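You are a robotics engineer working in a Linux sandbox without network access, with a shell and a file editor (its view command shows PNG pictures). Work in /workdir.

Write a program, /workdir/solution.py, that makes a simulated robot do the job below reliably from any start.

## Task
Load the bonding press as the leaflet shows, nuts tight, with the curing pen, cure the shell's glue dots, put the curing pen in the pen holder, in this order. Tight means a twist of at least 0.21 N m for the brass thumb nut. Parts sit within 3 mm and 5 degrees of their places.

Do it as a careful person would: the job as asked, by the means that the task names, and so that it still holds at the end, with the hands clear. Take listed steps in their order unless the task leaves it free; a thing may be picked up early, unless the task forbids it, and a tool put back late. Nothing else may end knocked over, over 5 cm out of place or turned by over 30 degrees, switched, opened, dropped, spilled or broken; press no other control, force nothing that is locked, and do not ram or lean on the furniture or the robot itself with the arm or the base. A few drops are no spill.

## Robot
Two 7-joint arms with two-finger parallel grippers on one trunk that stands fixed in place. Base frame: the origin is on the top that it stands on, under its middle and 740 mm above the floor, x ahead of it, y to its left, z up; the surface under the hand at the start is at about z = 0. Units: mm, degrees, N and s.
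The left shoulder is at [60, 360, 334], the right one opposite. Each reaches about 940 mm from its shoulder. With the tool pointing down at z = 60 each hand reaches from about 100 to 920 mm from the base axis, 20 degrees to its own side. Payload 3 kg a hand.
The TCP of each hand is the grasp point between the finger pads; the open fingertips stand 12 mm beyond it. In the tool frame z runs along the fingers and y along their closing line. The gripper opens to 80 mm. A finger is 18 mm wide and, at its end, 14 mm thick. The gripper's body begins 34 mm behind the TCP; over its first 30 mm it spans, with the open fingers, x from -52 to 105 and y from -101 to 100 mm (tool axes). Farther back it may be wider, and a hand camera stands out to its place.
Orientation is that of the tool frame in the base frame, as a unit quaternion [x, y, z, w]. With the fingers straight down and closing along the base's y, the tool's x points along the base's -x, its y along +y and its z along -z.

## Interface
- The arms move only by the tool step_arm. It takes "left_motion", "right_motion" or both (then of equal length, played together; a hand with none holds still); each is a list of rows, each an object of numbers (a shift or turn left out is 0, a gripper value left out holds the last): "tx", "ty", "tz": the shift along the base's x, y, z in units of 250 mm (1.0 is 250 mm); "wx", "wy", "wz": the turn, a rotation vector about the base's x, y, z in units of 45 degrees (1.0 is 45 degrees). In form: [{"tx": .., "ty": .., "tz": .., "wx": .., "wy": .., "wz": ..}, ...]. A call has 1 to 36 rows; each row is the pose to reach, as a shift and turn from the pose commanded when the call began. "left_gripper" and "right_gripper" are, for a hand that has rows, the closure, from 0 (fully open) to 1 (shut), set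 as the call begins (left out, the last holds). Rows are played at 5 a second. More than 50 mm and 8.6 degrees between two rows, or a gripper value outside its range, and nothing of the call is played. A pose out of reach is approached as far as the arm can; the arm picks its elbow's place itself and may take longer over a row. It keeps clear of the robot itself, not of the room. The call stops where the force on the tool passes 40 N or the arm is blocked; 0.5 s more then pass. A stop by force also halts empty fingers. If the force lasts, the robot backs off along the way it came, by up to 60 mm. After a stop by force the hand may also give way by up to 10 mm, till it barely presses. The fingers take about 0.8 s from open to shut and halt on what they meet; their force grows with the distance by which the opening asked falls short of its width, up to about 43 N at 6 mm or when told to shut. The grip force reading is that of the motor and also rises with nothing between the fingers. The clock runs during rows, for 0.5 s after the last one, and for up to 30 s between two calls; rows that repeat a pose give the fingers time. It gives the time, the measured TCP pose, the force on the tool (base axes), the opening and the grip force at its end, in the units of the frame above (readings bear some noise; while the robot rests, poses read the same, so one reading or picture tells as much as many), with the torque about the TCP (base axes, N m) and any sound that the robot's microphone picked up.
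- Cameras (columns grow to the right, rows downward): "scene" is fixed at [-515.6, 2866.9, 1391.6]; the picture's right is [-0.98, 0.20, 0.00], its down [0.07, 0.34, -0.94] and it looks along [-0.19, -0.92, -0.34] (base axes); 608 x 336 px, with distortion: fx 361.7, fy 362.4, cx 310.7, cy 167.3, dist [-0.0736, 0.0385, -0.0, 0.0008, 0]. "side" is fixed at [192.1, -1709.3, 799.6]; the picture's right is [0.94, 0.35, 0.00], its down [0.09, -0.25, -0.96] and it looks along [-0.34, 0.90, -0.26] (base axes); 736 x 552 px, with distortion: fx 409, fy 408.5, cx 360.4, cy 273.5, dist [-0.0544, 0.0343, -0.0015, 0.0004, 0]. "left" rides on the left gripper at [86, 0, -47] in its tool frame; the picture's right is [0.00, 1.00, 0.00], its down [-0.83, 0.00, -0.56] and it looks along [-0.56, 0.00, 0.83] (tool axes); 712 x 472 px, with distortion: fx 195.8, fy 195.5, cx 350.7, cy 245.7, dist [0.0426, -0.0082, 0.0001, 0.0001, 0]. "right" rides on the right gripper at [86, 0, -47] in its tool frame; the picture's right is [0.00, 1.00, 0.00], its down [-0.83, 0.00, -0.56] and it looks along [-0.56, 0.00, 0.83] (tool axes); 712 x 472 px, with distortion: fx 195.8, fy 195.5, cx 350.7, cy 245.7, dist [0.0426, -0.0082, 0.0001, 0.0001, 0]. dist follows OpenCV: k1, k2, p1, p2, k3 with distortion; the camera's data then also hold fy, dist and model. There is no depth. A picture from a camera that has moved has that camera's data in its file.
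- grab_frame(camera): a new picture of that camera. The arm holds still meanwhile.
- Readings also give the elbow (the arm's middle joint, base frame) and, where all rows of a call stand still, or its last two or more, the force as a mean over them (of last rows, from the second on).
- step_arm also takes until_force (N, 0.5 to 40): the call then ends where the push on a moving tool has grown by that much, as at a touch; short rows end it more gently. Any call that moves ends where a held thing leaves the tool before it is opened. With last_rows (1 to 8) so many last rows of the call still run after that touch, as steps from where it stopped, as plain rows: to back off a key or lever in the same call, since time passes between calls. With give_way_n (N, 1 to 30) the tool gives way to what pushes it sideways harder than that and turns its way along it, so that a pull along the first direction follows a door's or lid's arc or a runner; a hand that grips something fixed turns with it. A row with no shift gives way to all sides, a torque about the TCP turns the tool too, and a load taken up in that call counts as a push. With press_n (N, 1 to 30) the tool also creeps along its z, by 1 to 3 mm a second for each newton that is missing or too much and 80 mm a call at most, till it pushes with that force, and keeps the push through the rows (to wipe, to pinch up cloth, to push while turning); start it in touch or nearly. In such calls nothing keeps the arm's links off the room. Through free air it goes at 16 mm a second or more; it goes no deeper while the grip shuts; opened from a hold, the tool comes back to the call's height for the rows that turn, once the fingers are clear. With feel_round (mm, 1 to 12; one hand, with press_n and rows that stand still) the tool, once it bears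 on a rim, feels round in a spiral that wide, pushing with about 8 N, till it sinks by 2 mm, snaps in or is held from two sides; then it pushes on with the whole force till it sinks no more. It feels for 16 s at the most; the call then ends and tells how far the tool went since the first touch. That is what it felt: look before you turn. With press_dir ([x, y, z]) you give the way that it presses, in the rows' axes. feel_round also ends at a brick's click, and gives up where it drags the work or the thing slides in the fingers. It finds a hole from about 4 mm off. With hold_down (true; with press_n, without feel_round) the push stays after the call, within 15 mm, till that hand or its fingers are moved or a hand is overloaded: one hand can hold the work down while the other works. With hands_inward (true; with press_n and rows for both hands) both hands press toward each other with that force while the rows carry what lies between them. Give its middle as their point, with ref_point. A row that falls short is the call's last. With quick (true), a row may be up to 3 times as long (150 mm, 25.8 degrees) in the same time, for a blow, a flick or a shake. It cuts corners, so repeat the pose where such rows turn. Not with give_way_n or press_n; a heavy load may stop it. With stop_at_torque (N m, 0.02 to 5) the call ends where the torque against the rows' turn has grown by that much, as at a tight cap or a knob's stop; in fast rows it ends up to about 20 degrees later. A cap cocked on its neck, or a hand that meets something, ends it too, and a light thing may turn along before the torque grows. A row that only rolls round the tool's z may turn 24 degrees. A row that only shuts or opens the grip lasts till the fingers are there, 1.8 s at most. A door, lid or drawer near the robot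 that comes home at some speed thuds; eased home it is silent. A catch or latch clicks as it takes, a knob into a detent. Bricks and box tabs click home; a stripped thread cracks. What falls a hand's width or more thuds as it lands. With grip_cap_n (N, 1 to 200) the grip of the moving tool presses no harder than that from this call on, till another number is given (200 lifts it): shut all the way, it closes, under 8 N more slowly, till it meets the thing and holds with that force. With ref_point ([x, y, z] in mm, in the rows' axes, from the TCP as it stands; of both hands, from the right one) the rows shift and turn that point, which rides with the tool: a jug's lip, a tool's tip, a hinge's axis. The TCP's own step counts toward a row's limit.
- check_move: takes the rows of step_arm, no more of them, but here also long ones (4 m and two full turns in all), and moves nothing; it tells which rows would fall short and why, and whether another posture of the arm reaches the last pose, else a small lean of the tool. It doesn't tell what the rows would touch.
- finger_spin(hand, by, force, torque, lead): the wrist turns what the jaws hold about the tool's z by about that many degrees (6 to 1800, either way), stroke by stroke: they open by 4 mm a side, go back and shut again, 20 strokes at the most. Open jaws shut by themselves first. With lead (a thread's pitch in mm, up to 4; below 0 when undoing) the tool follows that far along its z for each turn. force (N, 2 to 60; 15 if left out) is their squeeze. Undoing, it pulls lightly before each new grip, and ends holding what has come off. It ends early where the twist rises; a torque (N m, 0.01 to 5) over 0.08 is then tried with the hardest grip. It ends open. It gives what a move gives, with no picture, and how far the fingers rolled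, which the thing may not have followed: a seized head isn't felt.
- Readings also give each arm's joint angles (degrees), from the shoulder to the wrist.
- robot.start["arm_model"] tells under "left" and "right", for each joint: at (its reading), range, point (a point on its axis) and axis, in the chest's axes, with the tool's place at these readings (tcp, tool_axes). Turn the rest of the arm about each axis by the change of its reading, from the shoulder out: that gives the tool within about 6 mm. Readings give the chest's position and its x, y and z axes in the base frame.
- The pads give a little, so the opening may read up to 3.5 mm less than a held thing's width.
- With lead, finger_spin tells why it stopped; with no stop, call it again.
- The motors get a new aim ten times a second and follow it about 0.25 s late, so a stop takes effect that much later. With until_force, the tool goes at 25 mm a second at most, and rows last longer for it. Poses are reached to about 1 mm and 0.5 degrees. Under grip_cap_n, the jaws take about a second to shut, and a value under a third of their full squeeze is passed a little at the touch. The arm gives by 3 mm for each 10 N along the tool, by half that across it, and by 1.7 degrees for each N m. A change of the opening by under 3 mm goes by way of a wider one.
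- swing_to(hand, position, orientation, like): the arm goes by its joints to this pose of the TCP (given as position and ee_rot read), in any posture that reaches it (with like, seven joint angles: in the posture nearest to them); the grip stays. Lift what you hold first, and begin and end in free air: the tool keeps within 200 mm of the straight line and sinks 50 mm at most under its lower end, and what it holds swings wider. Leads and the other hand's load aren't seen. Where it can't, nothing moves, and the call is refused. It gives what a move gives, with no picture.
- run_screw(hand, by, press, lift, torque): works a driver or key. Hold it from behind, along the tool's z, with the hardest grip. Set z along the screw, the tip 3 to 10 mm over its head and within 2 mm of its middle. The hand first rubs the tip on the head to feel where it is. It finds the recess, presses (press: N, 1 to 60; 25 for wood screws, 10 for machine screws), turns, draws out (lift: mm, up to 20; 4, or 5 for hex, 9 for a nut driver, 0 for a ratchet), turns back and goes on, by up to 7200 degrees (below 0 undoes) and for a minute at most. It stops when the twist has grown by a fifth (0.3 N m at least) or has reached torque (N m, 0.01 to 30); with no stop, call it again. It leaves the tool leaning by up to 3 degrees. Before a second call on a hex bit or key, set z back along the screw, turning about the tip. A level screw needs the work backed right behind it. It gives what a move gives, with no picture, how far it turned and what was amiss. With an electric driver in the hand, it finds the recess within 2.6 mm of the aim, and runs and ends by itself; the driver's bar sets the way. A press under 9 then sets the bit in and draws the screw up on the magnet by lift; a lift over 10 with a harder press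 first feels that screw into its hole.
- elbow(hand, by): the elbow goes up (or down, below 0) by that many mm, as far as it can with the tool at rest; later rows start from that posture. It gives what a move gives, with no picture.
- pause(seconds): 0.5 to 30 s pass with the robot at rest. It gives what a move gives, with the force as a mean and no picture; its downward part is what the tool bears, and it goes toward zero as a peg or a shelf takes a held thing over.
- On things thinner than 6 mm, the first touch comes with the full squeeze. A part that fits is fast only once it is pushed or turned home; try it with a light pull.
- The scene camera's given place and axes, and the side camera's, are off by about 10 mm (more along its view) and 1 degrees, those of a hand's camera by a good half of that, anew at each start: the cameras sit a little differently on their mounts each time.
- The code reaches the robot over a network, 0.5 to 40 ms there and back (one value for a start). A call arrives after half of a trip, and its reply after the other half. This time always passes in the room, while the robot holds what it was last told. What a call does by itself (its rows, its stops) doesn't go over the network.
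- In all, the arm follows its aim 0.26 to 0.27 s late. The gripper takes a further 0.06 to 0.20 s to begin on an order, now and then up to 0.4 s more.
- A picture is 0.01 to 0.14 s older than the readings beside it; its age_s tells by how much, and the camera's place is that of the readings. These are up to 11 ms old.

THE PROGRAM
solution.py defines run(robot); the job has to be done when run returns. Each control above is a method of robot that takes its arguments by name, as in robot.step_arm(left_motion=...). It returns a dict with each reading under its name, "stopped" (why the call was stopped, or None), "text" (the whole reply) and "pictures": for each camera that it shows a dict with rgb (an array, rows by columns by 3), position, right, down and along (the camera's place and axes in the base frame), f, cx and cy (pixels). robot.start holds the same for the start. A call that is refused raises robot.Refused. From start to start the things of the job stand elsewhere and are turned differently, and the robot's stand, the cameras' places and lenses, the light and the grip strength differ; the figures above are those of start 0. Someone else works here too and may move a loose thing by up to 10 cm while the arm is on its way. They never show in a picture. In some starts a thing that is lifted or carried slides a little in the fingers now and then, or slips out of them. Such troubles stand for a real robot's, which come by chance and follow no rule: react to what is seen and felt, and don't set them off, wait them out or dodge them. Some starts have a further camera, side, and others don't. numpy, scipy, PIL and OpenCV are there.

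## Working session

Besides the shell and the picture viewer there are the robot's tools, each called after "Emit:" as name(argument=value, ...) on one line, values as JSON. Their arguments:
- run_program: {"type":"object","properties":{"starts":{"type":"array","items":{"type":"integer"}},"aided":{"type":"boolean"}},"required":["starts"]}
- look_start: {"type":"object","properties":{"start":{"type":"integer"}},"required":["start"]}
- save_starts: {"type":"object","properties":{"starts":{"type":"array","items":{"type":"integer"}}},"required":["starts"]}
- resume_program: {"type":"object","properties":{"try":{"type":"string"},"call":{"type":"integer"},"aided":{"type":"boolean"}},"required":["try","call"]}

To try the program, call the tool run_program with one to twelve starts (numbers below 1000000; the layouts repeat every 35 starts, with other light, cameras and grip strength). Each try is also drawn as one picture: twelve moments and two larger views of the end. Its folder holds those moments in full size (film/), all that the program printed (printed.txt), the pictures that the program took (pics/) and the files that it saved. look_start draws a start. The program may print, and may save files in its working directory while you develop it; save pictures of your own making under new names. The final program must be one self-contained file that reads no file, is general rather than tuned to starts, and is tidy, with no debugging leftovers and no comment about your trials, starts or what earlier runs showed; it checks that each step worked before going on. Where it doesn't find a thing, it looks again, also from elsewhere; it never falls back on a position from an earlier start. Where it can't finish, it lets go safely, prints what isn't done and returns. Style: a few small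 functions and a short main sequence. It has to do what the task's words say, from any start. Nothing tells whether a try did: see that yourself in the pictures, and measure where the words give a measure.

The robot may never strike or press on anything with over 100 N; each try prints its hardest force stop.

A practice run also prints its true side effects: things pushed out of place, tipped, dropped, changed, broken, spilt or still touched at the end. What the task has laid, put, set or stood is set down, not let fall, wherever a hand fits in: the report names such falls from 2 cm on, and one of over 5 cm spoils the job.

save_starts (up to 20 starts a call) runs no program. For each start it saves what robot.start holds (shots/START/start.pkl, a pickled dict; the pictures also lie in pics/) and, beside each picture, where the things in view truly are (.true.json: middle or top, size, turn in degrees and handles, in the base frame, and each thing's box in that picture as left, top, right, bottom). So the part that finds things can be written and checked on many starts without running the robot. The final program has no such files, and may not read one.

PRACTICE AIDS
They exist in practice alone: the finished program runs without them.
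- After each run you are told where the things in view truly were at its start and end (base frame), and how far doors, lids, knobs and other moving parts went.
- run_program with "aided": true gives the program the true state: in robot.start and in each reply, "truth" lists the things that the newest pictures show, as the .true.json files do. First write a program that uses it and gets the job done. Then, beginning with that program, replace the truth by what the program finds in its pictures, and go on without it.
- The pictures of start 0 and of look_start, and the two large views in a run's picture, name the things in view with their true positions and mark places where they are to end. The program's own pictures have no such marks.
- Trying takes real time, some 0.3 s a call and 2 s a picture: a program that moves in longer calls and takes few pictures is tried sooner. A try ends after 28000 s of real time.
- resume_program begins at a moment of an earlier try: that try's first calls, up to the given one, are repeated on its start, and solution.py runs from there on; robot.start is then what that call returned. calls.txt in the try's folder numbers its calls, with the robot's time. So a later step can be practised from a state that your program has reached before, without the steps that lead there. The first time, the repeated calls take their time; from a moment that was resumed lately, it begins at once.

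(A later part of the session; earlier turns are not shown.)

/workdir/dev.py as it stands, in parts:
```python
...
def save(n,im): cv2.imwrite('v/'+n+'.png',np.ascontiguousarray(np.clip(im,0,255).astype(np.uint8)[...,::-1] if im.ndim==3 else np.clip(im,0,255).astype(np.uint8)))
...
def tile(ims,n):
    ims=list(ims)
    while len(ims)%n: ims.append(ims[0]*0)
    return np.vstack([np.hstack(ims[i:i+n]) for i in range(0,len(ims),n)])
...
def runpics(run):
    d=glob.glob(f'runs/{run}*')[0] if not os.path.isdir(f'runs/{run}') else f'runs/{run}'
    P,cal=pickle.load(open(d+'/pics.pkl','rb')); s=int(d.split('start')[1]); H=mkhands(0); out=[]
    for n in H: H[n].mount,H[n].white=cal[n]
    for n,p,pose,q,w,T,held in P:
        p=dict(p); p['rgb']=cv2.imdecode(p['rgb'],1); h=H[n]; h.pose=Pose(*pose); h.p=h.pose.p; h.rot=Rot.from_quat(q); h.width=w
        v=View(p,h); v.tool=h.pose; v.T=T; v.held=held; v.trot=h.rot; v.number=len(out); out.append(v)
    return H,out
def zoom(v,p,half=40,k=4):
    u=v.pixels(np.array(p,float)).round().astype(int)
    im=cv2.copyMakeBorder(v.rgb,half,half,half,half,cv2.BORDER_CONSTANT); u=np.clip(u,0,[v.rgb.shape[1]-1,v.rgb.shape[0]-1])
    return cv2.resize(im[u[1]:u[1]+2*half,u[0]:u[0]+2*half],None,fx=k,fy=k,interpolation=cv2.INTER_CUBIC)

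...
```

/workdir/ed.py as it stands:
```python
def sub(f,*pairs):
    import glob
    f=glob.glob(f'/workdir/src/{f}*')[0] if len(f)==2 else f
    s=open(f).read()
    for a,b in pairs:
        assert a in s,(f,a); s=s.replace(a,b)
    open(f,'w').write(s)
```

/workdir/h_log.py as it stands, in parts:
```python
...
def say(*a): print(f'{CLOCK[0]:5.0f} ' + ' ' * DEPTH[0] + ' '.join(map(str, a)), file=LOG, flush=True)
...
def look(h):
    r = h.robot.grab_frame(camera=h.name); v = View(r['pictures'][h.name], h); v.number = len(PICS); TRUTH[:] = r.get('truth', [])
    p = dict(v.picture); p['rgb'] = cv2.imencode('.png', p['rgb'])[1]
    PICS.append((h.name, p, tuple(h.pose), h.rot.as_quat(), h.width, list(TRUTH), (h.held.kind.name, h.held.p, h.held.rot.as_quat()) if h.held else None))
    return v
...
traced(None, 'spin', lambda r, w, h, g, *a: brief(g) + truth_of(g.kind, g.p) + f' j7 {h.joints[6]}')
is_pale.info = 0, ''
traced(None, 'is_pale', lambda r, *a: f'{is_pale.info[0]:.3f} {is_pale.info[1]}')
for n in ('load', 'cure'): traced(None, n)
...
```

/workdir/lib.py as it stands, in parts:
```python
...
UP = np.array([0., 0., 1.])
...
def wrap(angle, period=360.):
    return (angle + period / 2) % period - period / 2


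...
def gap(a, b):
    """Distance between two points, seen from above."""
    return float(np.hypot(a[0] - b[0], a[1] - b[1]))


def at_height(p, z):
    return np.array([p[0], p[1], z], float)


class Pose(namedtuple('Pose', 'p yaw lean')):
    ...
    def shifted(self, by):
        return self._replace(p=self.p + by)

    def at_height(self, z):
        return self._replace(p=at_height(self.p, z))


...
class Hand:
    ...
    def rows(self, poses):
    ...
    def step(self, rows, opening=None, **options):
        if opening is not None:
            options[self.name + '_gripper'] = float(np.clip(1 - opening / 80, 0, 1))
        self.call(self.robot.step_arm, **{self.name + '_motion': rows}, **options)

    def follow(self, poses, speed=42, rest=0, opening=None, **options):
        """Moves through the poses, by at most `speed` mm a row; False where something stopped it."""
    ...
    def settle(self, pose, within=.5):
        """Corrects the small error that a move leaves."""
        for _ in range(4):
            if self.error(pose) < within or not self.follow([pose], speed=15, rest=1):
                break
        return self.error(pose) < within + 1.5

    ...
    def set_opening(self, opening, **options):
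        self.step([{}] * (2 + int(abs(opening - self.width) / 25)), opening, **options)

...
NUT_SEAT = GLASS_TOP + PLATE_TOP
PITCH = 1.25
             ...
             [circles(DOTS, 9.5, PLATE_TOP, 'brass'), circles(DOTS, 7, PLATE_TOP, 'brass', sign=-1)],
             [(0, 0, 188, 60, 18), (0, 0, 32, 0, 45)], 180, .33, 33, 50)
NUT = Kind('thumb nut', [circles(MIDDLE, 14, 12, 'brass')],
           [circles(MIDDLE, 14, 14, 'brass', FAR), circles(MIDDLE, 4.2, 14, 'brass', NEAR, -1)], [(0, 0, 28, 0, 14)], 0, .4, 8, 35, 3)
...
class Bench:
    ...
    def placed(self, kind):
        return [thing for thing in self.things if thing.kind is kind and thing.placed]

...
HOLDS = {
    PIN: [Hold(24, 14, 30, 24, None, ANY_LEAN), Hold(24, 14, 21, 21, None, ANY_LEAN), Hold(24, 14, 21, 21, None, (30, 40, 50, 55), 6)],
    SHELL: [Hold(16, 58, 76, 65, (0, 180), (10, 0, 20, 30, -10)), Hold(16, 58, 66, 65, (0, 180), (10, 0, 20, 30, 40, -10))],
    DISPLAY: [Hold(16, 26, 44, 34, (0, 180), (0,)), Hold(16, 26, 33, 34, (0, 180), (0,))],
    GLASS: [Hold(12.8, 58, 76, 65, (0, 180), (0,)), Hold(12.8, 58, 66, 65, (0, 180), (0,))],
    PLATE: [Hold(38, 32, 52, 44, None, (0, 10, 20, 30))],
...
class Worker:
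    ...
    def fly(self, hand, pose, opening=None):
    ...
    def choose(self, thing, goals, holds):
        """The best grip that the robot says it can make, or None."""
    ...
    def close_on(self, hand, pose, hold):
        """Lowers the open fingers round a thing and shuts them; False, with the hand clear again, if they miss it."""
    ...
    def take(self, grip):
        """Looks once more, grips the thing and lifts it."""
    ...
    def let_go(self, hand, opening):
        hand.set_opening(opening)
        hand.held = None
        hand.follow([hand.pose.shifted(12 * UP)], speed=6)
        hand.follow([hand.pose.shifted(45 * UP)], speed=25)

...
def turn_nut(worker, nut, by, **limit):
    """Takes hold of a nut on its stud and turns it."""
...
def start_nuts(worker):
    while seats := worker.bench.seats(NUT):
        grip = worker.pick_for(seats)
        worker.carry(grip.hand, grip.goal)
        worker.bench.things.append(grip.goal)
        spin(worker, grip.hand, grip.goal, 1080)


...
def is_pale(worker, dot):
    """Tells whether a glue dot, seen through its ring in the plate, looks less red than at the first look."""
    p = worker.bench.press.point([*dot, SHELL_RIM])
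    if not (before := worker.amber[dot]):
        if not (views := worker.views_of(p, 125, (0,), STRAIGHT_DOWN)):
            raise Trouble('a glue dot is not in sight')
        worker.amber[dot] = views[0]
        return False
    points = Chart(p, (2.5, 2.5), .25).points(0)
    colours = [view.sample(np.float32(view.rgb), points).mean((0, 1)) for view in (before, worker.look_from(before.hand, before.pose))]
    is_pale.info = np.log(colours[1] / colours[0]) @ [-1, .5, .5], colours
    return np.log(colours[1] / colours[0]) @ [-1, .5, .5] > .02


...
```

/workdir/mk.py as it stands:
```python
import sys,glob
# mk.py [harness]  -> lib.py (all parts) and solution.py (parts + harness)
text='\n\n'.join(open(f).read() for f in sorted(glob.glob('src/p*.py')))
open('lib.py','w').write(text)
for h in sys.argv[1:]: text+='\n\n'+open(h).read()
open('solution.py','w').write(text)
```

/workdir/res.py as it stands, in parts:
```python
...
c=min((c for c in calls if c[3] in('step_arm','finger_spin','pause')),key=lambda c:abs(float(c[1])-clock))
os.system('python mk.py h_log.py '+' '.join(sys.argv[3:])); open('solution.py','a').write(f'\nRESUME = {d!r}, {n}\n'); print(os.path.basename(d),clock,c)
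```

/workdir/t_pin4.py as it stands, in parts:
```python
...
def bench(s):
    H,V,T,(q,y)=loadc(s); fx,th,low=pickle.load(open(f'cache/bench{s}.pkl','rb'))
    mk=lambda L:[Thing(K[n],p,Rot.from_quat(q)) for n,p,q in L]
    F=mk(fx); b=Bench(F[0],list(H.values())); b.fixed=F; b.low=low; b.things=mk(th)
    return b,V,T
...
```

```bash
cd /workdir; python - <<'E'
from ed import sub
sub('p3',("[(0, 0, 188, 60, 18), (0, 0, 32, 0, 45)], 180, .33,","[(0, 0, 188, 60, 18), (0, 0, 32, 0, 45)], 180, .22,"))
sub('p6',("is_pale.info = np.log","globals()['PALE'] = np.log"))
sub('h_log.py',("is_pale.info = 0, ''","PALE = 0, ''"),("{is_pale.info[0]:.3f} {is_pale.info[1]}","{PALE[0]:.3f} {PALE[1]}"))
E
cat > h_probe.py <<'E'

def nut_yaw(h, nut):
    h.look(); ts = [t for t in TRUTH if t['name'] == 'brass thumb nut' and gap(t['centre'], nut.p) < 9]
    return (ts[0]['yaw'], ts[0]['foot_top_z']) if ts else None
def twists(w, nut, Ts, sign=-1, per=3, n=10):
    g = w.choose(nut, [nut], HOLDS[NUT]); h = g.hand
    pose = g.take.at_height(NUT_SEAT + 15.5)
    w.fly(h, pose.shifted(40 * UP), g.hold.wide); say('PROBE start', h.name, nut_yaw(h, nut))
    w.close_on(h, pose, g.hold)
    for T in Ts:
        h.set_opening(38); h.follow([pose], rest=1); h.settle(pose); h.set_opening(0); h.step([{}] * 2)
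        y0 = h.pose.yaw; t0 = h.reply[h.name + '_torque'][2]; c0 = CLOCK[0]
        h.step(h.rows([h.pose._replace(yaw=y0 + sign * per * k) for k in range(1, n + 1)]), stop_at_torque=T)
        say('PROBE T', T * -sign, 'per', per, 'rolled', round(wrap(h.pose.yaw - y0), 1), 'stop' if h.stopped else 'none', 't0', t0, 't1', h.reply[h.name + '_torque'][2], 'grip', h.reply[h.name + '_finger_force'], 'w', h.width, 'dt', round(CLOCK[0] - c0, 1), nut_yaw(h, nut))
    w.let_go(h, 40)
def tighten_nuts(worker):
    start_nuts(worker)
    first, second = worker.bench.placed(NUT)
    for nut in second, first:
        for _ in range(3):
            if nut.p[2] < NUT_SEAT + 1 or turn_nut(worker, nut, (nut.p[2] - NUT_SEAT - .3) / PITCH * 360):
                break
    for nut in first, second:
        turn_nut(worker, nut, 600)
    twists(worker, second, (.1, .1, .15, .15, .2, .2, .25, .25, .3, .3, .35, .4, .5))
    twists(worker, first, (.1, .1, .15, .15, .2, .2, .25, .25, .3, .3, .35, .4, .5), per=1.5, n=20)
    twists(worker, second, (.25, .3, .35, .4, .5), per=7, n=6)
    twists(worker, second, (.1, .15, .2, .25, .3, .4), sign=1)
    twists(worker, second, (.1, .15, .2, .25, .3, .3, .3, .3))
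STEPS = [(n, tighten_nuts if 'tighten' in n else f, *a) for n, f, *a in STEPS]
E
python mk.py h_log.py h_probe.py
```

```text
(no output)
```

Emit:
run_program(starts=[38,36,40,44], aided=true)

```text
start 38: the program ran to its end; ended at 2094 s after 1340 calls; force stops 1, the hardest at 40 N; side effects: none; picture: runs/039_start38/film.png
truly, at the start (base frame, mm): locating pin middle [485.0, 72.0, 16.0], turned 15.0 degrees; locating pin middle [516.0, -96.0, 16.0], turned -147.0 degrees; grey cover shell middle [178.0, 271.0, 7.0], turned 68.0 degrees; green display middle [362.0, 342.0, 5.0], turned 123.0 degrees; cover glass middle [353.0, 138.0, 2.0], turned -105.0 degrees; black pressure plate middle [285.0, -285.0, 23.0], turned 137.0 degrees; brass thumb nut middle [493.0, -7.0, 7.0], turned -57.0 degrees; brass thumb nut middle [431.0, -501.0, 7.0], turned 55.0 degrees; curing pen middle [390.0, -420.0, 67.0], turned -90.0 degrees; pen holder top [390.0, -420.0, 6.0], turned -90.0 degrees; leaflet middle [648.0, -25.0, 133.0], turned -90.0 degrees
truly, at the end (base frame, mm): locating pin middle [238.0, -86.0, 70.0], turned 67.0 degrees; locating pin middle [312.0, -86.0, 70.0], turned 95.0 degrees; locating pin middle [312.0, -14.0, 70.0], turned -59.0 degrees; grey cover shell middle [275.0, -50.0, 70.0], turned -90.0 degrees; cover glass middle [275.0, -51.0, 79.0], turned -90.0 degrees; black pressure plate middle [276.0, -50.0, 104.0], turned 90.0 degrees; brass thumb nut middle [275.0, -128.0, 107.0], turned -68.0 degrees; curing pen middle [390.0, -419.0, 67.0], turned -91.0 degrees; pen holder top [390.0, -420.0, 6.0], turned -90.0 degrees
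Trying again: the locating pin slipped out of the fingers
Trying again: the fallen pin is not where it was
Trying again: the fingers did not get hold of the fallen pin
Trying again: the glass slipped out of the fingers

start 36: the program ran to its end; ended at 1501 s after 972 calls; force stops 0; side effects: none; picture: runs/039_start36/film.png
truly, at the start (base frame, mm): locating pin middle [322.0, 180.0, 16.0], turned -106.0 degrees; locating pin middle [354.0, 215.0, 16.0], turned -32.0 degrees; locating pin middle [407.0, 36.0, 16.0], turned -37.0 degrees; locating pin middle [335.0, -148.0, 16.0], turned 178.0 degrees; grey cover shell middle [254.0, 514.0, 7.0], turned 31.0 degrees; green display middle [419.0, 154.0, 5.0], turned 2.0 degrees; cover glass middle [440.0, 351.0, 16.0], turned -81.0 degrees; black pressure plate middle [137.0, -143.0, 23.0], turned -69.0 degrees; brass thumb nut middle [471.0, -1.0, 7.0], turned -20.0 degrees; brass thumb nut middle [408.0, -184.0, 7.0], turned -163.0 degrees; curing pen middle [390.0, -320.0, 67.0], turned -90.0 degrees; pen holder top [390.0, -320.0, 6.0], turned -90.0 degrees; leaflet middle [642.0, 55.0, 133.0], turned -83.0 degrees
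truly, at the end (base frame, mm): locating pin middle [239.0, 14.0, 70.0], turned -74.0 degrees; locating pin middle [312.0, 14.0, 70.0], turned -79.0 degrees; locating pin middle [239.0, 86.0, 70.0], turned 4.0 degrees; locating pin middle [312.0, 86.0, 70.0], turned 101.0 degrees; grey cover shell middle [275.0, 50.0, 70.0], turned -90.0 degrees; green display middle [275.0, 50.0, 72.0], turned 90.0 degrees; cover glass middle [277.0, 51.0, 79.0], turned -90.0 degrees; black pressure plate middle [276.0, 50.0, 104.0], turned -90.0 degrees; brass thumb nut middle [275.0, -28.0, 106.0], turned 120.0 degrees; brass thumb nut middle [275.0, 128.0, 107.0], turned 106.0 degrees; curing pen middle [390.0, -319.0, 67.0], turned -90.0 degrees; pen holder top [390.0, -320.0, 6.0], turned -90.0 degrees; green valve middle [385.0, -1020.0, 24.0], turned -90.0 degrees; throttle plate middle [290.0, -1020.0, 6.0], turned -90.0 degrees; blue valve middle [385.0, -1075.0, 24.0], turned -90.0 degrees; throttle plate middle [290.0, -1075.0, 6.0], turned -90.0 degrees

start 40: the program ran to its end; ended at 1521 s after 981 calls; force stops 0; side effects: none; picture: runs/039_start40/film.png
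truly, at the start (base frame, mm): locating pin middle [431.0, 36.0, 16.0], turned 81.0 degrees; locating pin middle [475.0, 55.0, 16.0], turned 115.0 degrees; grey cover shell middle [365.0, 337.0, 7.0], turned 68.0 degrees; green display middle [537.0, 350.0, 5.0], turned -67.0 degrees; cover glass middle [455.0, 330.0, 16.0], turned -90.0 degrees; black pressure plate middle [168.0, -138.0, 23.0], turned -11.0 degrees; brass thumb nut middle [492.0, -345.0, 7.0], turned -51.0 degrees; curing pen middle [390.0, -320.0, 67.0], turned -90.0 degrees; pen holder top [390.0, -320.0, 6.0], turned -90.0 degrees; leaflet middle [635.0, 72.0, 133.0], turned -98.0 degrees
truly, at the end (base frame, mm): locating pin middle [312.0, 14.0, 70.0], turned 61.0 degrees; locating pin middle [312.0, 86.0, 70.0], turned -135.0 degrees; grey cover shell middle [275.0, 49.0, 70.0], turned -90.0 degrees; green display middle [275.0, 49.0, 72.0], turned -90.0 degrees; cover glass middle [275.0, 50.0, 79.0], turned -91.0 degrees; black pressure plate middle [275.0, 50.0, 104.0], turned 90.0 degrees; brass thumb nut middle [275.0, -28.0, 106.0], turned -116.0 degrees; brass thumb nut middle [275.0, 128.0, 106.0], turned 153.0 degrees; curing pen middle [390.0, -321.0, 67.0], turned -90.0 degrees; pen holder top [390.0, -320.0, 6.0], turned -90.0 degrees; green valve middle [385.0, -1020.0, 24.0], turned -90.0 degrees; throttle plate middle [290.0, -1020.0, 6.0], turned -90.0 degrees; blue valve middle [385.0, -1075.0, 24.0], turned -90.0 degrees; throttle plate middle [290.0, -1075.0, 6.0], turned -90.0 degrees

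start 44: the program ran to its end; ended at 1603 s after 1048 calls; force stops 0; side effects: none; picture: runs/039_start44/film.png
truly, at the start (base frame, mm): locating pin middle [365.0, 133.0, 16.0], turned -65.0 degrees; locating pin middle [452.0, 219.0, 16.0], turned -155.0 degrees; locating pin middle [566.0, 393.0, 16.0], turned 125.0 degrees; grey cover shell middle [408.0, -127.0, 7.0], turned 4.0 degrees; green display middle [356.0, 309.0, 5.0], turned 80.0 degrees; cover glass middle [434.0, 307.0, 14.0], turned -92.0 degrees; black pressure plate middle [175.0, -180.0, 23.0], turned 74.0 degrees; brass thumb nut middle [395.0, -216.0, 7.0], turned -23.0 degrees; brass thumb nut middle [276.0, -106.0, 7.0], turned -135.0 degrees; curing pen middle [390.0, -320.0, 67.0], turned -90.0 degrees; pen holder top [390.0, -320.0, 6.0], turned -90.0 degrees; leaflet middle [628.0, 59.0, 133.0], turned -96.0 degrees
truly, at the end (base frame, mm): locating pin middle [238.0, 14.0, 70.0], turned -75.0 degrees; locating pin middle [238.0, 86.0, 70.0], turned 135.0 degrees; locating pin middle [313.0, 86.0, 70.0], turned -158.0 degrees; locating pin middle [312.0, 14.0, 70.0], turned 166.0 degrees; grey cover shell middle [276.0, 50.0, 70.0], turned 90.0 degrees; green display middle [277.0, 50.0, 72.0], turned 90.0 degrees; cover glass middle [277.0, 50.0, 79.0], turned -90.0 degrees; black pressure plate middle [275.0, 50.0, 104.0], turned 90.0 degrees; brass thumb nut middle [275.0, -28.0, 106.0], turned 145.0 degrees; brass thumb nut middle [275.0, 128.0, 106.0], turned 127.0 degrees; curing pen middle [390.0, -319.0, 67.0], turned -91.0 degrees; pen holder top [390.0, -320.0, 6.0], turned -90.0 degrees; green valve middle [385.0, -1020.0, 24.0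], turned -90.0 degrees; throttle plate middle [290.0, -1020.0, 6.0], turned -90.0 degrees; blue valve middle [385.0, -1075.0, 24.0], turned -90.0 degrees; throttle plate middle [290.0, -1075.0, 6.0], turned -90.0 degrees
```

```bash
cd /workdir; for s in 38 44; do echo == $s; grep "PROBE\|SPUN" runs/039_start$s/log.txt | sed 's/PROBE //; s/strokes.*//; s/ grip/ g/; s/rolled/r/; s/per/p/' | cut -c6-110; done
```

```text
== 38
  SPUN (274.6,28.5,118.0 y121 l-0) r 1050.0 
  SPUN (275.1,-128.1,118.2 y-50 l1) r 1040.0 
  SPUN (275.0,-128.0,115.9 y69 l0) r 720.0 
  SPUN (275.1,28.0,114.2 y167 l0) r 994.0 
  SPUN (275.1,28.0,114.6 y-93 l-0) r 315.0 
  SPUN (275.1,-127.8,117.4 y-170 l0) r 600.0 
 start left (-79.0, [100.0, 114.0])
 T 0.1 p 3 r -0.7 stop t0 -0.01 t1 -0.2 g 34.9 w 27.2 dt 0.8 (-79.0, [100.0, 114.0])
 T 0.1 p 3 r -1.0 stop t0 0.08 t1 -0.19 g 34.9 w 27.3 dt 0.8 (-79.0, [100.0, 114.0])
 T 0.15 p 3 r -13.3 stop t0 -0.01 t1 -0.22 g 35.5 w 26.7 dt 2.0 (-79.0, [100.0, 114.0])
 T 0.15 p 3 r -1.0 stop t0 -0.03 t1 -0.19 g 34.8 w 27.3 dt 0.9 (-79.0, [100.0, 114.0])
 T 0.2 p 3 r -13.7 stop t0 0.06 t1 -0.14 g 35.1 w 26.5 dt 2.2 (-79.0, [100.0, 114.0])
 T 0.2 p 3 r -13.8 stop t0 -0.02 t1 -0.17 g 34.8 w 26.5 dt 2.1 (-79.0, [100.0, 114.0])
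 T 0.25 p 3 r -14.3 stop t0 -0.03 t1 -0.12 g 34.3 w 26.6 dt 2.2 (-79.0, [100.0, 114.0])
 T 0.25 p 3 r -14.1 stop t0 0.02 t1 -0.16 g 34.7 w 26.4 dt 2.1 (-79.0, [100.0, 114.0])
 T 0.3 p 3 r -15.2 stop t0 0.01 t1 -0.14 g 35.0 w 26.5 dt 2.3 (-79.0, [100.0, 114.0])
 T 0.3 p 3 r -15.4 stop t0 0.0 t1 -0.08 g 35.0 w 26.6 dt 2.2 (-79.0, [100.0, 114.0])
 T 0.35 p 3 r -16.1 stop t0 -0.01 t1 -0.11 g 34.7 w 26.6 dt 2.3 (-79.0, [100.0, 114.0])
 T 0.4 p 3 r -16.6 stop t0 -0.01 t1 -0.03 g 34.5 w 26.8 dt 2.3 (-79.0, [100.0, 114.0])
 T 0.5 p 3 r -29.8 none t0 0.03 t1 0.15 g 34.6 w 27.2 dt 3.4 (-81.0, [100.0, 114.0])
 start left (72.0, [98.0, 113.0])
 T 0.1 p 1.5 r -0.5 stop t0 0.1 t1 -0.01 g 35.2 w 27.0 dt 0.9 (72.0, [98.0, 113.0])
 T 0.1 p 1.5 r -0.4 stop t0 0.05 t1 -0.11 g 35.0 w 27.1 dt 0.9 (72.0, [98.0, 113.0])
 T 0.15 p 1.5 r -0.3 stop t0 0.03 t1 -0.03 g 35.0 w 27.0 dt 0.8 (72.0, [98.0, 113.0])
 T 0.15 p 1.5 r -0.2 stop t0 0.18 t1 -0.05 g 35.1 w 26.8 dt 0.9 (72.0, [98.0, 113.0])
 T 0.2 p 1.5 r -1.1 stop t0 0.13 t1 -0.13 g 35.3 w 26.8 dt 1.0 (72.0, [98.0, 113.0])
 T 0.2 p 1.5 r -1.0 stop t0 0.04 t1 -0.07 g 34.9 w 27.1 dt 1.0 (72.0, [98.0, 113.0])
 T 0.25 p 1.5 r -0.6 stop t0 0.18 t1 0.0 g 34.3 w 26.7 dt 0.9 (72.0, [98.0, 113.0])
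 T 0.25 p 1.5 r -26.4 stop t0 0.05 t1 0.03 g 35.1 w 26.6 dt 4.8 (72.0, [98.0, 113.0])
 T 0.3 p 1.5 r -27.0 stop t0 0.07 t1 0.08 g 34.9 w 26.5 dt 5.5 (72.0, [98.0, 113.0])
 T 0.3 p 1.5 r -29.6 none t0 0.01 t1 0.34 g 34.8 w 26.9 dt 5.8 (72.0, [98.0, 113.0])
 T 0.35 p 1.5 r -29.8 none t0 0.07 t1 0.33 g 35.2 w 26.7 dt 5.8 (72.0, [98.0, 113.0])
 T 0.4 p 1.5 r -29.4 none t0 0.03 t1 0.35 g 35.3 w 27.0 dt 5.3 (72.0, [98.0, 113.0])
 T 0.5 p 1.5 r -29.6 none t0 0.05 t1 0.33 g 35.2 w 26.4 dt 5.3 (72.0, [98.0, 113.0])
 start left (-80.0, [100.0, 114.0])
 T 0.25 p 7 r -16.1 stop t0 0.0 t1 -0.11 g 34.7 w 26.5 dt 1.4 (-80.0, [100.0, 114.0])
 T 0.3 p 7 r -16.0 stop t0 -0.01 t1 -0.06 g 35.1 w 26.5 dt 1.4 (-81.0, [100.0, 114.0])
 T 0.35 p 7 r -17.6 stop t0 0.01 t1 -0.01 g 34.5 w 26.6 dt 1.5 (-81.0, [100.0, 114.0])
 T 0.4 p 7 r -19.2 stop t0 0.03 t1 0.01 g 34.8 w 26.3 dt 1.7 (-81.0, [100.0, 114.0])
 T 0.5 p 7 r -42.0 none t0 0.0 t1 0.03 g 34.6 w 26.6 dt 3.0 (-82.0, [100.0, 114.0])
 start left (-82.0, [100.0, 114.0])
 T -0.1 p 3 r 1.1 stop t0 -0.01 t1 0.25 g 35.3 w 27.0 dt 0.9 (-82.0, [100.0, 114.0])
 T -0.15 p 3 r 11.8 stop t0 0.0 t1 0.21 g 34.9 w 26.9 dt 2.0 (-82.0, [100.0, 114.0])
 T -0.2 p 3 r 13.2 stop t0 -0.01 t1 0.19 g 34.6 w 26.7 dt 2.1 (-82.0, [100.0, 114.0])
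 T -0.25 p 3 r 14.4 stop t0 -0.01 t1 0.13 g 34.7 w 26.4 dt 2.2 (-82.0, [100.0, 114.0])
 T -0.3 p 3 r 15.6 stop t0 0.0 t1 0.21 g 35.6 w 26.6 dt 2.3 (-80.0, [100.0, 114.0])
 T -0.4 p 3 r 29.4 none t0 0.01 t1 -0.2 g 35.0 w 26.4 dt 4.1 (-70.0, [100.0, 114.0])
 start left (-70.0, [100.0, 114.0])
 T 0.1 p 3 r -2.9 stop t0 -0.1 t1 -0.2 g 34.1 w 26.7 dt 1.0 (-69.0, [100.0, 114.0])
 T 0.15 p 3 r -2.3 stop t0 -0.07 t1 -0.16 g 35.2 w 26.5 dt 0.9 (-68.0, [100.0, 114.0])
 T 0.2 p 3 r -2.2 stop t0 -0.04 t1 -0.23 g 35.3 w 26.6 dt 1.0 (-68.0, [100.0, 114.0])
 T 0.25 p 3 r -4.0 stop t0 -0.03 t1 -0.1 g 34.9 w 26.7 dt 1.1 (-68.0, [100.0, 114.0])
 T 0.3 p 3 r -4.0 stop t0 -0.02 t1 -0.11 g 35.0 w 26.4 dt 1.1 (-68.0, [100.0, 114.0])
 T 0.3 p 3 r -4.1 stop t0 -0.03 t1 -0.11 g 34.5 w 26.6 dt 1.1 (-68.0, [100.0, 114.0])
 T 0.3 p 3 r -4.0 stop t0 -0.07 t1 -0.12 g 34.8 w 26.5 dt 1.1 (-68.0, [100.0, 114.0])
 T 0.3 p 3 r -4.4 stop t0 -0.09 t1 -0.1 g 35.2 w 26.4 dt 1.1 (-68.0, [100.0, 114.0])
== 44
  SPUN (274.5,128.4,118.0 y-61 l-0) r 1080.0 
  SPUN (274.7,-27.7,117.5 y-40 l-1) r 1030.0 
  SPUN (275.1,-28.2,114.0 y6 l0) r 814.0 
  SPUN (275.1,127.9,114.1 y74 l1) r 756.0 
  SPUN (275.4,127.7,113.7 y142 l1) r 447.0 
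  SPUN (275.0,-27.9,115.9 y40 l0) r 600.0 
 start right (-176.0, [99.0, 114.0])
 T 0.1 p 3 r -0.4 stop t0 0.04 t1 -0.14 g 39.8 w 26.5 dt 0.8 (-176.0, [99.0, 114.0])
 T 0.1 p 3 r -0.2 stop t0 -0.04 t1 -0.03 g 39.8 w 26.4 dt 0.9 (-178.0, [99.0, 114.0])
 T 0.15 p 3 r -0.7 stop t0 -0.01 t1 -0.1 g 39.4 w 26.6 dt 0.9 (-179.0, [99.0, 114.0])
 T 0.15 p 3 r -0.4 stop t0 0.05 t1 -0.08 g 40.4 w 26.6 dt 0.9 (179.0, [99.0, 114.0])
 T 0.2 p 3 r -0.7 stop t0 0.07 t1 -0.17 g 40.6 w 26.4 dt 0.9 (177.0, [99.0, 114.0])
 T 0.2 p 3 r -0.6 stop t0 0.06 t1 -0.17 g 39.8 w 26.6 dt 0.8 (175.0, [99.0, 114.0])
 T 0.25 p 3 r -0.7 stop t0 0.03 t1 -0.24 g 39.6 w 26.6 dt 0.8 (174.0, [99.0, 114.0])
 T 0.25 p 3 r -1.0 stop t0 0.06 t1 -0.22 g 40.3 w 26.5 dt 0.9 (174.0, [99.0, 114.0])
 T 0.3 p 3 r -1.4 stop t0 0.06 t1 -0.18 g 39.9 w 26.4 dt 0.9 (174.0, [99.0, 114.0])
 T 0.3 p 3 r -1.5 stop t0 -0.05 t1 -0.17 g 40.3 w 26.4 dt 0.9 (174.0, [99.0, 114.0])
 T 0.35 p 3 r -1.2 stop t0 0.01 t1 -0.21 g 39.4 w 26.3 dt 1.0 (174.0, [99.0, 114.0])
 T 0.4 p 3 r -3.0 stop t0 0.03 t1 -0.21 g 40.2 w 26.3 dt 1.0 (173.0, [99.0, 114.0])
 T 0.5 p 3 r -22.2 stop t0 0.0 t1 -0.15 g 40.2 w 26.5 dt 3.1 (155.0, [99.0, 113.0])
 start right (127.0, [99.0, 113.0])
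 T 0.1 p 1.5 r -0.3 stop t0 0.2 t1 0.12 g 39.6 w 26.7 dt 0.8 (127.0, [99.0, 113.0])
 T 0.1 p 1.5 r -0.2 stop t0 0.2 t1 0.09 g 40.0 w 26.4 dt 0.7 (127.0, [99.0, 113.0])
 T 0.15 p 1.5 r -0.2 stop t0 0.06 t1 -0.08 g 39.8 w 26.7 dt 0.8 (127.0, [99.0, 113.0])
 T 0.15 p 1.5 r -0.1 stop t0 0.07 t1 -0.05 g 39.6 w 26.6 dt 0.8 (127.0, [99.0, 113.0])
 T 0.2 p 1.5 r -0.3 stop t0 0.08 t1 0.01 g 40.1 w 26.6 dt 0.8 (127.0, [99.0, 113.0])
 T 0.2 p 1.5 r -0.3 stop t0 0.09 t1 -0.04 g 40.2 w 26.4 dt 1.0 (127.0, [99.0, 113.0])
 T 0.25 p 1.5 r -0.4 stop t0 0.13 t1 -0.14 g 40.1 w 26.5 dt 0.9 (127.0, [99.0, 113.0])
 T 0.25 p 1.5 r -0.2 stop t0 0.19 t1 -0.03 g 40.0 w 26.4 dt 0.9 (127.0, [99.0, 113.0])
 T 0.3 p 1.5 r -0.5 stop t0 0.05 t1 -0.07 g 40.2 w 26.4 dt 1.0 (127.0, [99.0, 113.0])
 T 0.3 p 1.5 r -0.4 stop t0 -0.01 t1 0.01 g 40.1 w 26.3 dt 1.0 (127.0, [99.0, 113.0])
 T 0.35 p 1.5 r -0.4 stop t0 0.04 t1 -0.12 g 39.8 w 26.7 dt 0.8 (127.0, [99.0, 113.0])
 T 0.4 p 1.5 r -1.6 stop t0 0.02 t1 0.02 g 39.9 w 26.4 dt 1.1 (127.0, [99.0, 113.0])
 T 0.5 p 1.5 r -0.9 stop t0 0.01 t1 -0.03 g 39.8 w 26.4 dt 1.1 (127.0, [99.0, 113.0])
 start right (155.0, [99.0, 113.0])
 T 0.25 p 7 r -1.5 stop t0 -0.06 t1 -0.17 g 39.8 w 27.2 dt 0.8 (155.0, [99.0, 113.0])
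 T 0.3 p 7 r -21.7 stop t0 -0.08 t1 -0.15 g 40.5 w 26.7 dt 1.8 (154.0, [99.0, 113.0])
 T 0.35 p 7 r -2.4 stop t0 0.06 t1 -0.09 g 39.6 w 27.1 dt 0.9 (154.0, [99.0, 113.0])
 T 0.4 p 7 r -24.4 stop t0 0.01 t1 -0.34 g 39.6 w 26.0 dt 1.9 (151.0, [99.0, 113.0])
 T 0.5 p 7 r -27.5 stop t0 0.17 t1 -0.17 g 40.1 w 26.5 dt 2.4 (148.0, [99.0, 113.0])
 start right (148.0, [99.0, 113.0])
 T -0.1 p 3 r 1.3 stop t0 0.19 t1 0.33 g 39.3 w 26.4 dt 0.9 (148.0, [99.0, 113.0])
 T -0.15 p 3 r 1.3 stop t0 0.16 t1 0.35 g 40.4 w 26.5 dt 0.8 (148.0, [99.0, 113.0])
 T -0.2 p 3 r 1.3 stop t0 0.03 t1 0.17 g 39.9 w 26.4 dt 0.9 (148.0, [99.0, 113.0])
 T -0.25 p 3 r 2.1 stop t0 0.21 t1 0.36 g 40.1 w 26.7 dt 0.9 (148.0, [99.0, 113.0])
 T -0.3 p 3 r 2.8 stop t0 0.16 t1 0.23 g 39.9 w 26.2 dt 1.0 (148.0, [99.0, 113.0])
 T -0.4 p 3 r 4.4 stop t0 0.05 t1 0.22 g 40.6 w 26.3 dt 1.2 (148.0, [99.0, 113.0])
 start right (148.0, [99.0, 113.0])
 T 0.1 p 3 r -0.6 stop t0 0.17 t1 -0.02 g 39.9 w 26.7 dt 0.9 (147.0, [99.0, 113.0])
 T 0.15 p 3 r -0.2 stop t0 -0.03 t1 -0.18 g 40.0 w 26.6 dt 0.8 (147.0, [99.0, 113.0])
 T 0.2 p 3 r -1.1 stop t0 0.06 t1 -0.15 g 40.2 w 26.4 dt 0.9 (146.0, [99.0, 113.0])
 T 0.25 p 3 r -1.1 stop t0 0.01 t1 -0.21 g 40.1 w 26.5 dt 0.8 (145.0, [99.0, 113.0])
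 T 0.3 p 3 r -1.3 stop t0 -0.03 t1 -0.22 g 39.9 w 26.4 dt 0.9 (145.0, [99.0, 113.0])
 T 0.3 p 3 r -1.5 stop t0 0.01 t1 -0.18 g 40.1 w 26.2 dt 0.9 (145.0, [99.0, 113.0])
 T 0.3 p 3 r -1.1 stop t0 0.07 t1 -0.28 g 40.0 w 26.4 dt 0.9 (145.0, [99.0, 113.0])
 T 0.3 p 3 r -1.5 stop t0 0.04 t1 -0.1 g 40.1 w 26.5 dt 0.9 (144.0, [99.0, 113.0])
```

```bash
cd /workdir; for s in 36 38 40 44; do grep -A1 "is_pale" runs/039_start$s/log.txt | grep -- "-> True\|-> False" | awk '{printf "%s %s; ", $3,$4}'; echo; done; ./lg 039_start38 "load pin" 170 | grep -v -- "-> \[\] *$" | sed -n '1,200p' | awk '/slipped/{f=1} f' | head -40
```

```text
False 0.000; False 0.000; False 0.000; False 0.000; True 0.132; True 0.057; True 0.075; True 0.120; 
False 0.000; False 0.000; False 0.000; False 0.000; True 0.137; True 0.059; True 0.081; True 0.128; 
False 0.000; False 0.000; False 0.000; False 0.000; True 0.117; True 0.048; True 0.036; True 0.111; 
False 0.000; False 0.000; False 0.000; False 0.000; True 0.117; True 0.055; True 0.054; True 0.116; 
```

```bash
cd /workdir; grep -n -i "slipped" runs/039_start38/log.txt | head -3; grep -v -- "-> \[\] *$\|search" runs/039_start38/log.txt | awk '/slipped out/{f=1} f' | cut -c1-190 | head -42
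```

```text
86:  267  !! load the locating pin slipped out of the fingers
287:  743  !! load the glass slipped out of the fingers
  267  !! load the locating pin slipped out of the fingers
  268 find_near locating pin [310.6 -14.1 117.4]
  279   -> [<pin [405.    1.9   0. ] s0.32 m0.23>] 
  279   -> [<pin [ 263.3 -124.5   64. ] s0.32 m0.41>] 
  279   -> [<pin [418.3   6.    0. ] y-152.9 s0.46 m1.72>] 
  279   -> [<pin [311.7 -82.5  64. ] y-78.8 s0.41 m1.93>] 
  289 load locating pin
  289  choose <pin [418.4   5.6   0. ] y-158.9 s0.53 m0.00> [<pin [311.3 -14.   54. ]>] [ ]
  289  bring_out <pin [418.4   5.6   0. ] y-158.9 s0.53 m0.00>
  289   choose <pin [418.4   5.6   0. ] y-158.9 s0.53 m0.00> [<pin [410.  15.   0.] y45.0>] [     ]
  289    -> [r w24 (418.4,5.6,13.5 y-159 l0)->(450.0,75.0,13.5 y90 l-0)] 
  289   take [r w24 (418.4,5.6,13.5 y-159 l0)->(450.0,75.0,13.5 y90 l-0)]
  300    recheck <pin [418.4   5.6   0. ] y-158.9 s0.53 m0.00> #46
  300     ->  <pin [418.1   5.3   0. ] y-159.7 s0.53 m0.00>TRUE[419.0, 5.0, 7.0] y-71.0 t90 z[-2.0, 16.0]
  313    ->  width 12.8
  318   lower right <pin [450.  75.   0.] y90.0>
  318    check_hold right
  318     ->  #46 w12.8 held [ 0.2  0.  14.2] centre [447.   75.4  39.5] TRUE[419.0, 5.0, 7.0] y-71.0 t90 z[-2.0, 16.0]
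  324    STOP r (449.9,74.9,14.1 y90 l1) F [-0.6, -0.9, 0.0] 5 :  
  324    -> True (449.9,74.9,14.1 y90 l1) F[-0.6, -0.9, 0.0]
  328   -> True 
  328  choose <pin [450.  75.   0.] y90.0> [<pin [311.3 -14.   54. ]>] [ ]
  328   -> [r w30 (450.0,85.0,16.2 y90 l40)->(320.5,-14.0,79.5 y-180 l-50)] 
  328  take [r w30 (450.0,85.0,16.2 y90 l40)->(320.5,-14.0,79.5 y-180 l-50)]
  330   recheck <pin [450.  75.   0.] y90.0> #47
  330    find_near fallen pin [450.  75.   0.]
  338      -> [<pin [452.1  82.6   0. ] s0.27 m0.89>] 
  338      -> [<pin [450.5  73.2   0. ] y89.7 s0.36 m1.07>] 
  338      -> [<pin [315.8  -9.5  64. ] y-170.0 s0.50 m1.98>] 
  347    !! recheck the fallen pin is not where it was
  347   !! take the fallen pin is not where it was
  347  !! load the fallen pin is not where it was
  347 load locating pin
  347  choose <pin [310.5 -13.8  64. ] y-159.1 s0.31 m0.00> [<pin [311.3 -14.   54. ]>] [ ]
  347  bring_out <pin [310.5 -13.8  64. ] y-159.1 s0.31 m0.00>
  347   choose <pin [310.5 -13.8  64. ] y-159.1 s0.31 m0.00> [<pin [410.  15.   0.] y45.0>] [     ]
  347    -> [r w42 (310.5,-13.8,77.5 y111 l0)->(450.0,75.0,13.5 y0 l-0)] 
  347   take [r w42 (310.5,-13.8,77.5 y111 l0)->(450.0,75.0,13.5 y0 l-0)]
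  356    recheck <pin [310.5 -13.8  64. ] y-159.1 s0.31 m0.00> #53
  356     ->  <pin [310.5 -13.8  64. ] y-159.1 s0.31 m0.00>TRUE[239.0, -14.0, 70.0] y174.0 t0 z[54.0, 85.0]
  372    find_near fallen pin [310.5 -13.8  64. ]
  383      -> [<pin [442.2  70.6   0. ] s0.31 m0.74>] 
```

```bash
cd /workdir; for f in $(grep -l "slipped out" runs/*/log.txt runs/*/printed.txt 2>/dev/null | xargs -n1 dirname | sort -u); do echo $f $(grep -h "Trying again.*slipped" $f/printed.txt | sed 's/Trying again: the //; s/ slipped.*//' | tr '\n' ','); done; echo; ls runs | grep -c .; ls runs | sed 's/_start.*//' | uniq -c | awk '{printf "%s:%s ", $2,$1}'; cat h_drop.py | head -50
```

```text
runs/028_start5 thumb nut,
runs/029_start11 glass,pressure plate,
runs/029_start5 locating pin,thumb nut,
runs/039_start38 locating pin,glass,

98
002:1 004:1 005:1 006:1 007:1 008:1 009:1 010:1 011:1 012:1 013:1 014:1 015:1 016:3 017:12 018:1 019:1 020:1 021:2 022:1 023:3 024:1 025:1 026:1 028:2 029:4 030:12 031:10 032:1 033:1 034:1 035:9 036:2 037:2 038:10 039:4 def _run(robot):
    w = Worker(robot); w.get_bearings()
    pickle.dump(([(t.kind.name, t.p, t.rot.as_quat()) for t in w.bench.fixed], w.bench.low), open('bench.pkl', 'wb'))
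    out = []
    for thing in sorted(w.bench.things, key=lambda t: t.kind is not PIN):
        try:
            kind = thing.kind
            if kind is GLASS and not lies_flat(thing) or kind is NUT and any(o[0] == NUT.name for o in out): continue
            if kind is GLASS: w.slide(thing); thing, = w.loose(GLASS)
            grip = w.choose(thing, free_spots(w.bench, thing), HOLDS[kind])
            if not grip: continue
            h = grip.hand; w.take(grip)
            end = grip.put.shifted((90 if kind is not PEN else 60) * UP); d = heading(np.random.uniform(0, 360)) * 25
            w.fly(h, end.shifted(-3 * d))
            h.step(h.rows([end.shifted((k - 2) * d) for k in range(5)]), 60); h.held = None
            h.read(robot.pause(seconds=1.5))
            known = [(t.kind.name, t.p, t.rot.as_quat()) for t in w.bench.things]
            vs = w.views_of(grip.goal.p, 250, (0, 60, -60) if kind in (PIN, PEN) else (0,))
            ts = [t for t in TRUTH if t['name'] == TN[kind.name] and all(gap(t['centre'], k[1]) > 5 for k in known)]
            if not ts: say('LOST', kind.name); continue
            t = min(ts, key=lambda t: gap(t['centre'], grip.goal.p)); c = np.array(t['centre'])
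            say('DROPPED', kind.name, grip.goal.p, t['centre'], t['yaw'], t['tilt'], t['foot_top_z'])
            w.bench.things.append(Thing(PEN if False else kind if kind is not PEN else SHELL, at_height(c, 0), turn(t['yaw']), placed=True))
            cs = w.views_of(at_height(c, 0), 150, (40,), .5) + w.views_of(at_height(c, 0), 150, (-40,)) if kind in (PIN, PEN) else []
            out.append((kind.name, t, grip.goal.p, [v.number for v in vs], [v.number for v in cs], known))
        except (Trouble, GiveUp) as e:
            say('trouble', e)
            for h in w.hands:
                if h.held: h.held = None; h.set_opening(80)
    pickle.dump(out, open('drops.pkl', 'wb'))
```

```bash
cd /workdir; grep -h "DROPPED\|LOST" runs/*/log.txt | cut -c7-120; for r in 028_start5 029_start11 029_start5 039_start38; do echo $r; python - <<E
from dev import *
import re
H,V=runpics('$r')
seen=set()
for v in V:
    for t in v.T:
        if t['tilt']>25 and t['name'] not in ('leaflet',) and t['foot_top_z'][0]<100:
            k=(t['name'],round(t['tilt']/10))
            if k not in seen: seen.add(k); print('  #',v.number,t['name'],t['centre'],t['tilt'],t['foot_top_z'])
E
done
```

```text
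DROPPED locating pin [ 300.  -184.9    0. ] [294.0, -135.0, 7.0] 153.0 90 [-3.0, 17.0]
DROPPED locating pin [410.    5.1   0. ] [467.0, -34.0, 16.0] 178.0 0 [0.0, 31.0]
DROPPED locating pin [420.   35.1   0. ] [418.0, 65.0, 7.0] -166.0 90 [-2.0, 16.0]
DROPPED locating pin [ 450.  -184.9    0. ] [484.0, -185.0, 7.0] 75.0 90 [-2.0, 16.0]
DROPPED curing pen [420.  155.1   0. ] [366.0, 118.0, 61.0] -46.0 0 [0.0, 122.0]
DROPPED pressure plate [ 280.  -224.9    0. ] [229.0, -191.0, 23.0] 0.0 0 [0.0, 45.0]
DROPPED display [400.   -4.9   0. ] [371.0, -44.0, 5.0] 180.0 0 [0.0, 9.0]
DROPPED thumb nut [ 400.  -154.9    0. ] [459.0, -107.0, 7.0] 99.0 0 [0.0, 14.0]
DROPPED glass [ 400.  -174.9    0. ] [373.0, -208.0, 2.0] -106.0 0 [0.0, 4.0]
DROPPED locating pin [ 400.  -174.9    0. ] [428.0, -174.0, 7.0] -103.0 90 [-3.0, 17.0]
DROPPED locating pin [390.  105.1   0. ] [302.0, 74.0, 7.0] -72.0 90 [-3.0, 17.0]
DROPPED locating pin [390.  105.1   0. ] [460.0, 79.0, 16.0] 25.0 0 [0.0, 31.0]
DROPPED locating pin [520.  335.1   0. ] [516.0, 271.0, 7.0] -129.0 90 [-2.0, 17.0]
DROPPED curing pen [420.  -84.9   0. ] [476.0, -96.0, 61.0] -33.0 0 [0.0, 122.0]
DROPPED pressure plate [ 280.  -274.9    0. ] [248.0, -210.0, 23.0] 179.0 0 [0.0, 45.0]
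DROPPED display [380.  115.1   0. ] [359.0, 170.0, 5.0] 104.0 0 [0.0, 9.0]
DROPPED thumb nut [ 450.  -254.9    0. ] [416.0, -212.0, 7.0] -49.0 0 [0.0, 14.0]
DROPPED locating pin [470.   95.1   0. ] [459.0, 145.0, 7.0] 164.0 90 [-3.0, 17.0]
DROPPED curing pen [420.  -74.9   0. ] [444.0, -65.0, 9.0] -117.0 90 [-3.0, 21.0]
DROPPED pressure plate [ 380.  -254.9    0. ] [320.0, -253.0, 23.0] -90.0 0 [0.0, 45.0]
DROPPED shell [370.  355.1   0. ] [416.0, 397.0, 7.0] 0.0 0 [0.0, 13.0]
DROPPED thumb nut [ 440.  -284.9    0. ] [459.0, -245.0, 7.0] 135.0 0 [0.0, 14.0]
DROPPED glass [380.  115.1   0. ] [395.0, 166.0, 2.0] -88.0 0 [0.0, 4.0]
028_start5
029_start11
029_start5
039_start38Traceback (most recent call last):
  File "<stdin>", line 7, in <module>
KeyError: 'tilt'
Traceback (most recent call last):
  File "<stdin>", line 7, in <module>
KeyError: 'tilt'
Traceback (most recent call last):
  File "<stdin>", line 7, in <module>
KeyError: 'tilt'
Traceback (most recent call last):
  File "<stdin>", line 7, in <module>
KeyError: 'tilt'
```

```bash
cd /workdir; python - <<E
from dev import *
for r in '028_start5 029_start11 029_start5 039_start38'.split():
    print(r)
    H,V=runpics(r)
    seen=set()
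    for v in V:
        for t in v.T:
            if t.get('tilt',0)>25 and t['name'] not in ('leaflet',) and t['foot_top_z'][0]<100:
                k=(t['name'],round(t['tilt']/10))
                if k not in seen: seen.add(k); print('  #',v.number,t['name'],t['centre'],t['tilt'],t['foot_top_z'])
print(V[-1].T[0])
E
```

```text
028_start5
029_start11
  # 51 cover glass [378.0, 111.0, 2.0] 180 [0.0, 4.0]
029_start5
  # 33 locating pin [387.0, 90.0, 16.0] 180 [0.0, 31.0]
  # 39 locating pin [309.0, 88.0, 80.0] 172 [63.0, 96.0]
  # 42 locating pin [309.0, 89.0, 78.0] 151 [61.0, 96.0]
  # 47 locating pin [372.0, 96.0, 7.0] 90 [-1.0, 16.0]
  # 86 brass thumb nut [478.0, -330.0, 14.0] 90 [-1.0, 30.0]
039_start38
  # 41 locating pin [419.0, 5.0, 7.0] 90 [-2.0, 16.0]
{'name': 'locating pin', 'centre': [238.0, -86.0, 70.0], 'size': [14.0, 14.0, 31.0], 'yaw': 67.0, 'tilt': 0, 'foot_top_z': [54.0, 85.0]}
```

```bash
cd /workdir; python -u - <<'E'
from dev import *
H,V=runpics('029_start5')
ims=[]
def grab(V,ks,name,p):
    for k in ks:
        v=V[k]; t=min([t for t in v.T if t['name']==name],key=lambda t:gap(t['centre'],p),default=None)
        if t and gap(t['centre'],p)<8:
            d=np.linalg.norm(v.eye-t['centre']); h=int(30*196/d); im=zoom(v,t['centre'],h,8); ims.append(cv2.resize(im,(230,230),interpolation=cv2.INTER_CUBIC)); print(k,round(d),end='; ')
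grab(V,range(33,38),'locating pin',(387,90))
grab(V,range(47,53),'locating pin',(372,96))
grab(V,range(86,91),'brass thumb nut',(478,-330))
H,V=runpics('039_start38')
grab(V,range(41,47),'locating pin',(419,5))
grab(V,range(47,53),'locating pin',(450,75))
save('a',tile(ims[:28],7))
E
```

```text
33 262; 34 277; 35 256; 36 179; 47 195; 48 272; 49 268; 50 273; 51 146; 52 148; 86 262; 87 262; 88 267; 89 1019; 90 937; 41 281; 42 300; 43 275; 44 153; 45 151; 46 179; 47 192; 48 273; 49 274; 50 276; 51 260; 52 247; 
```

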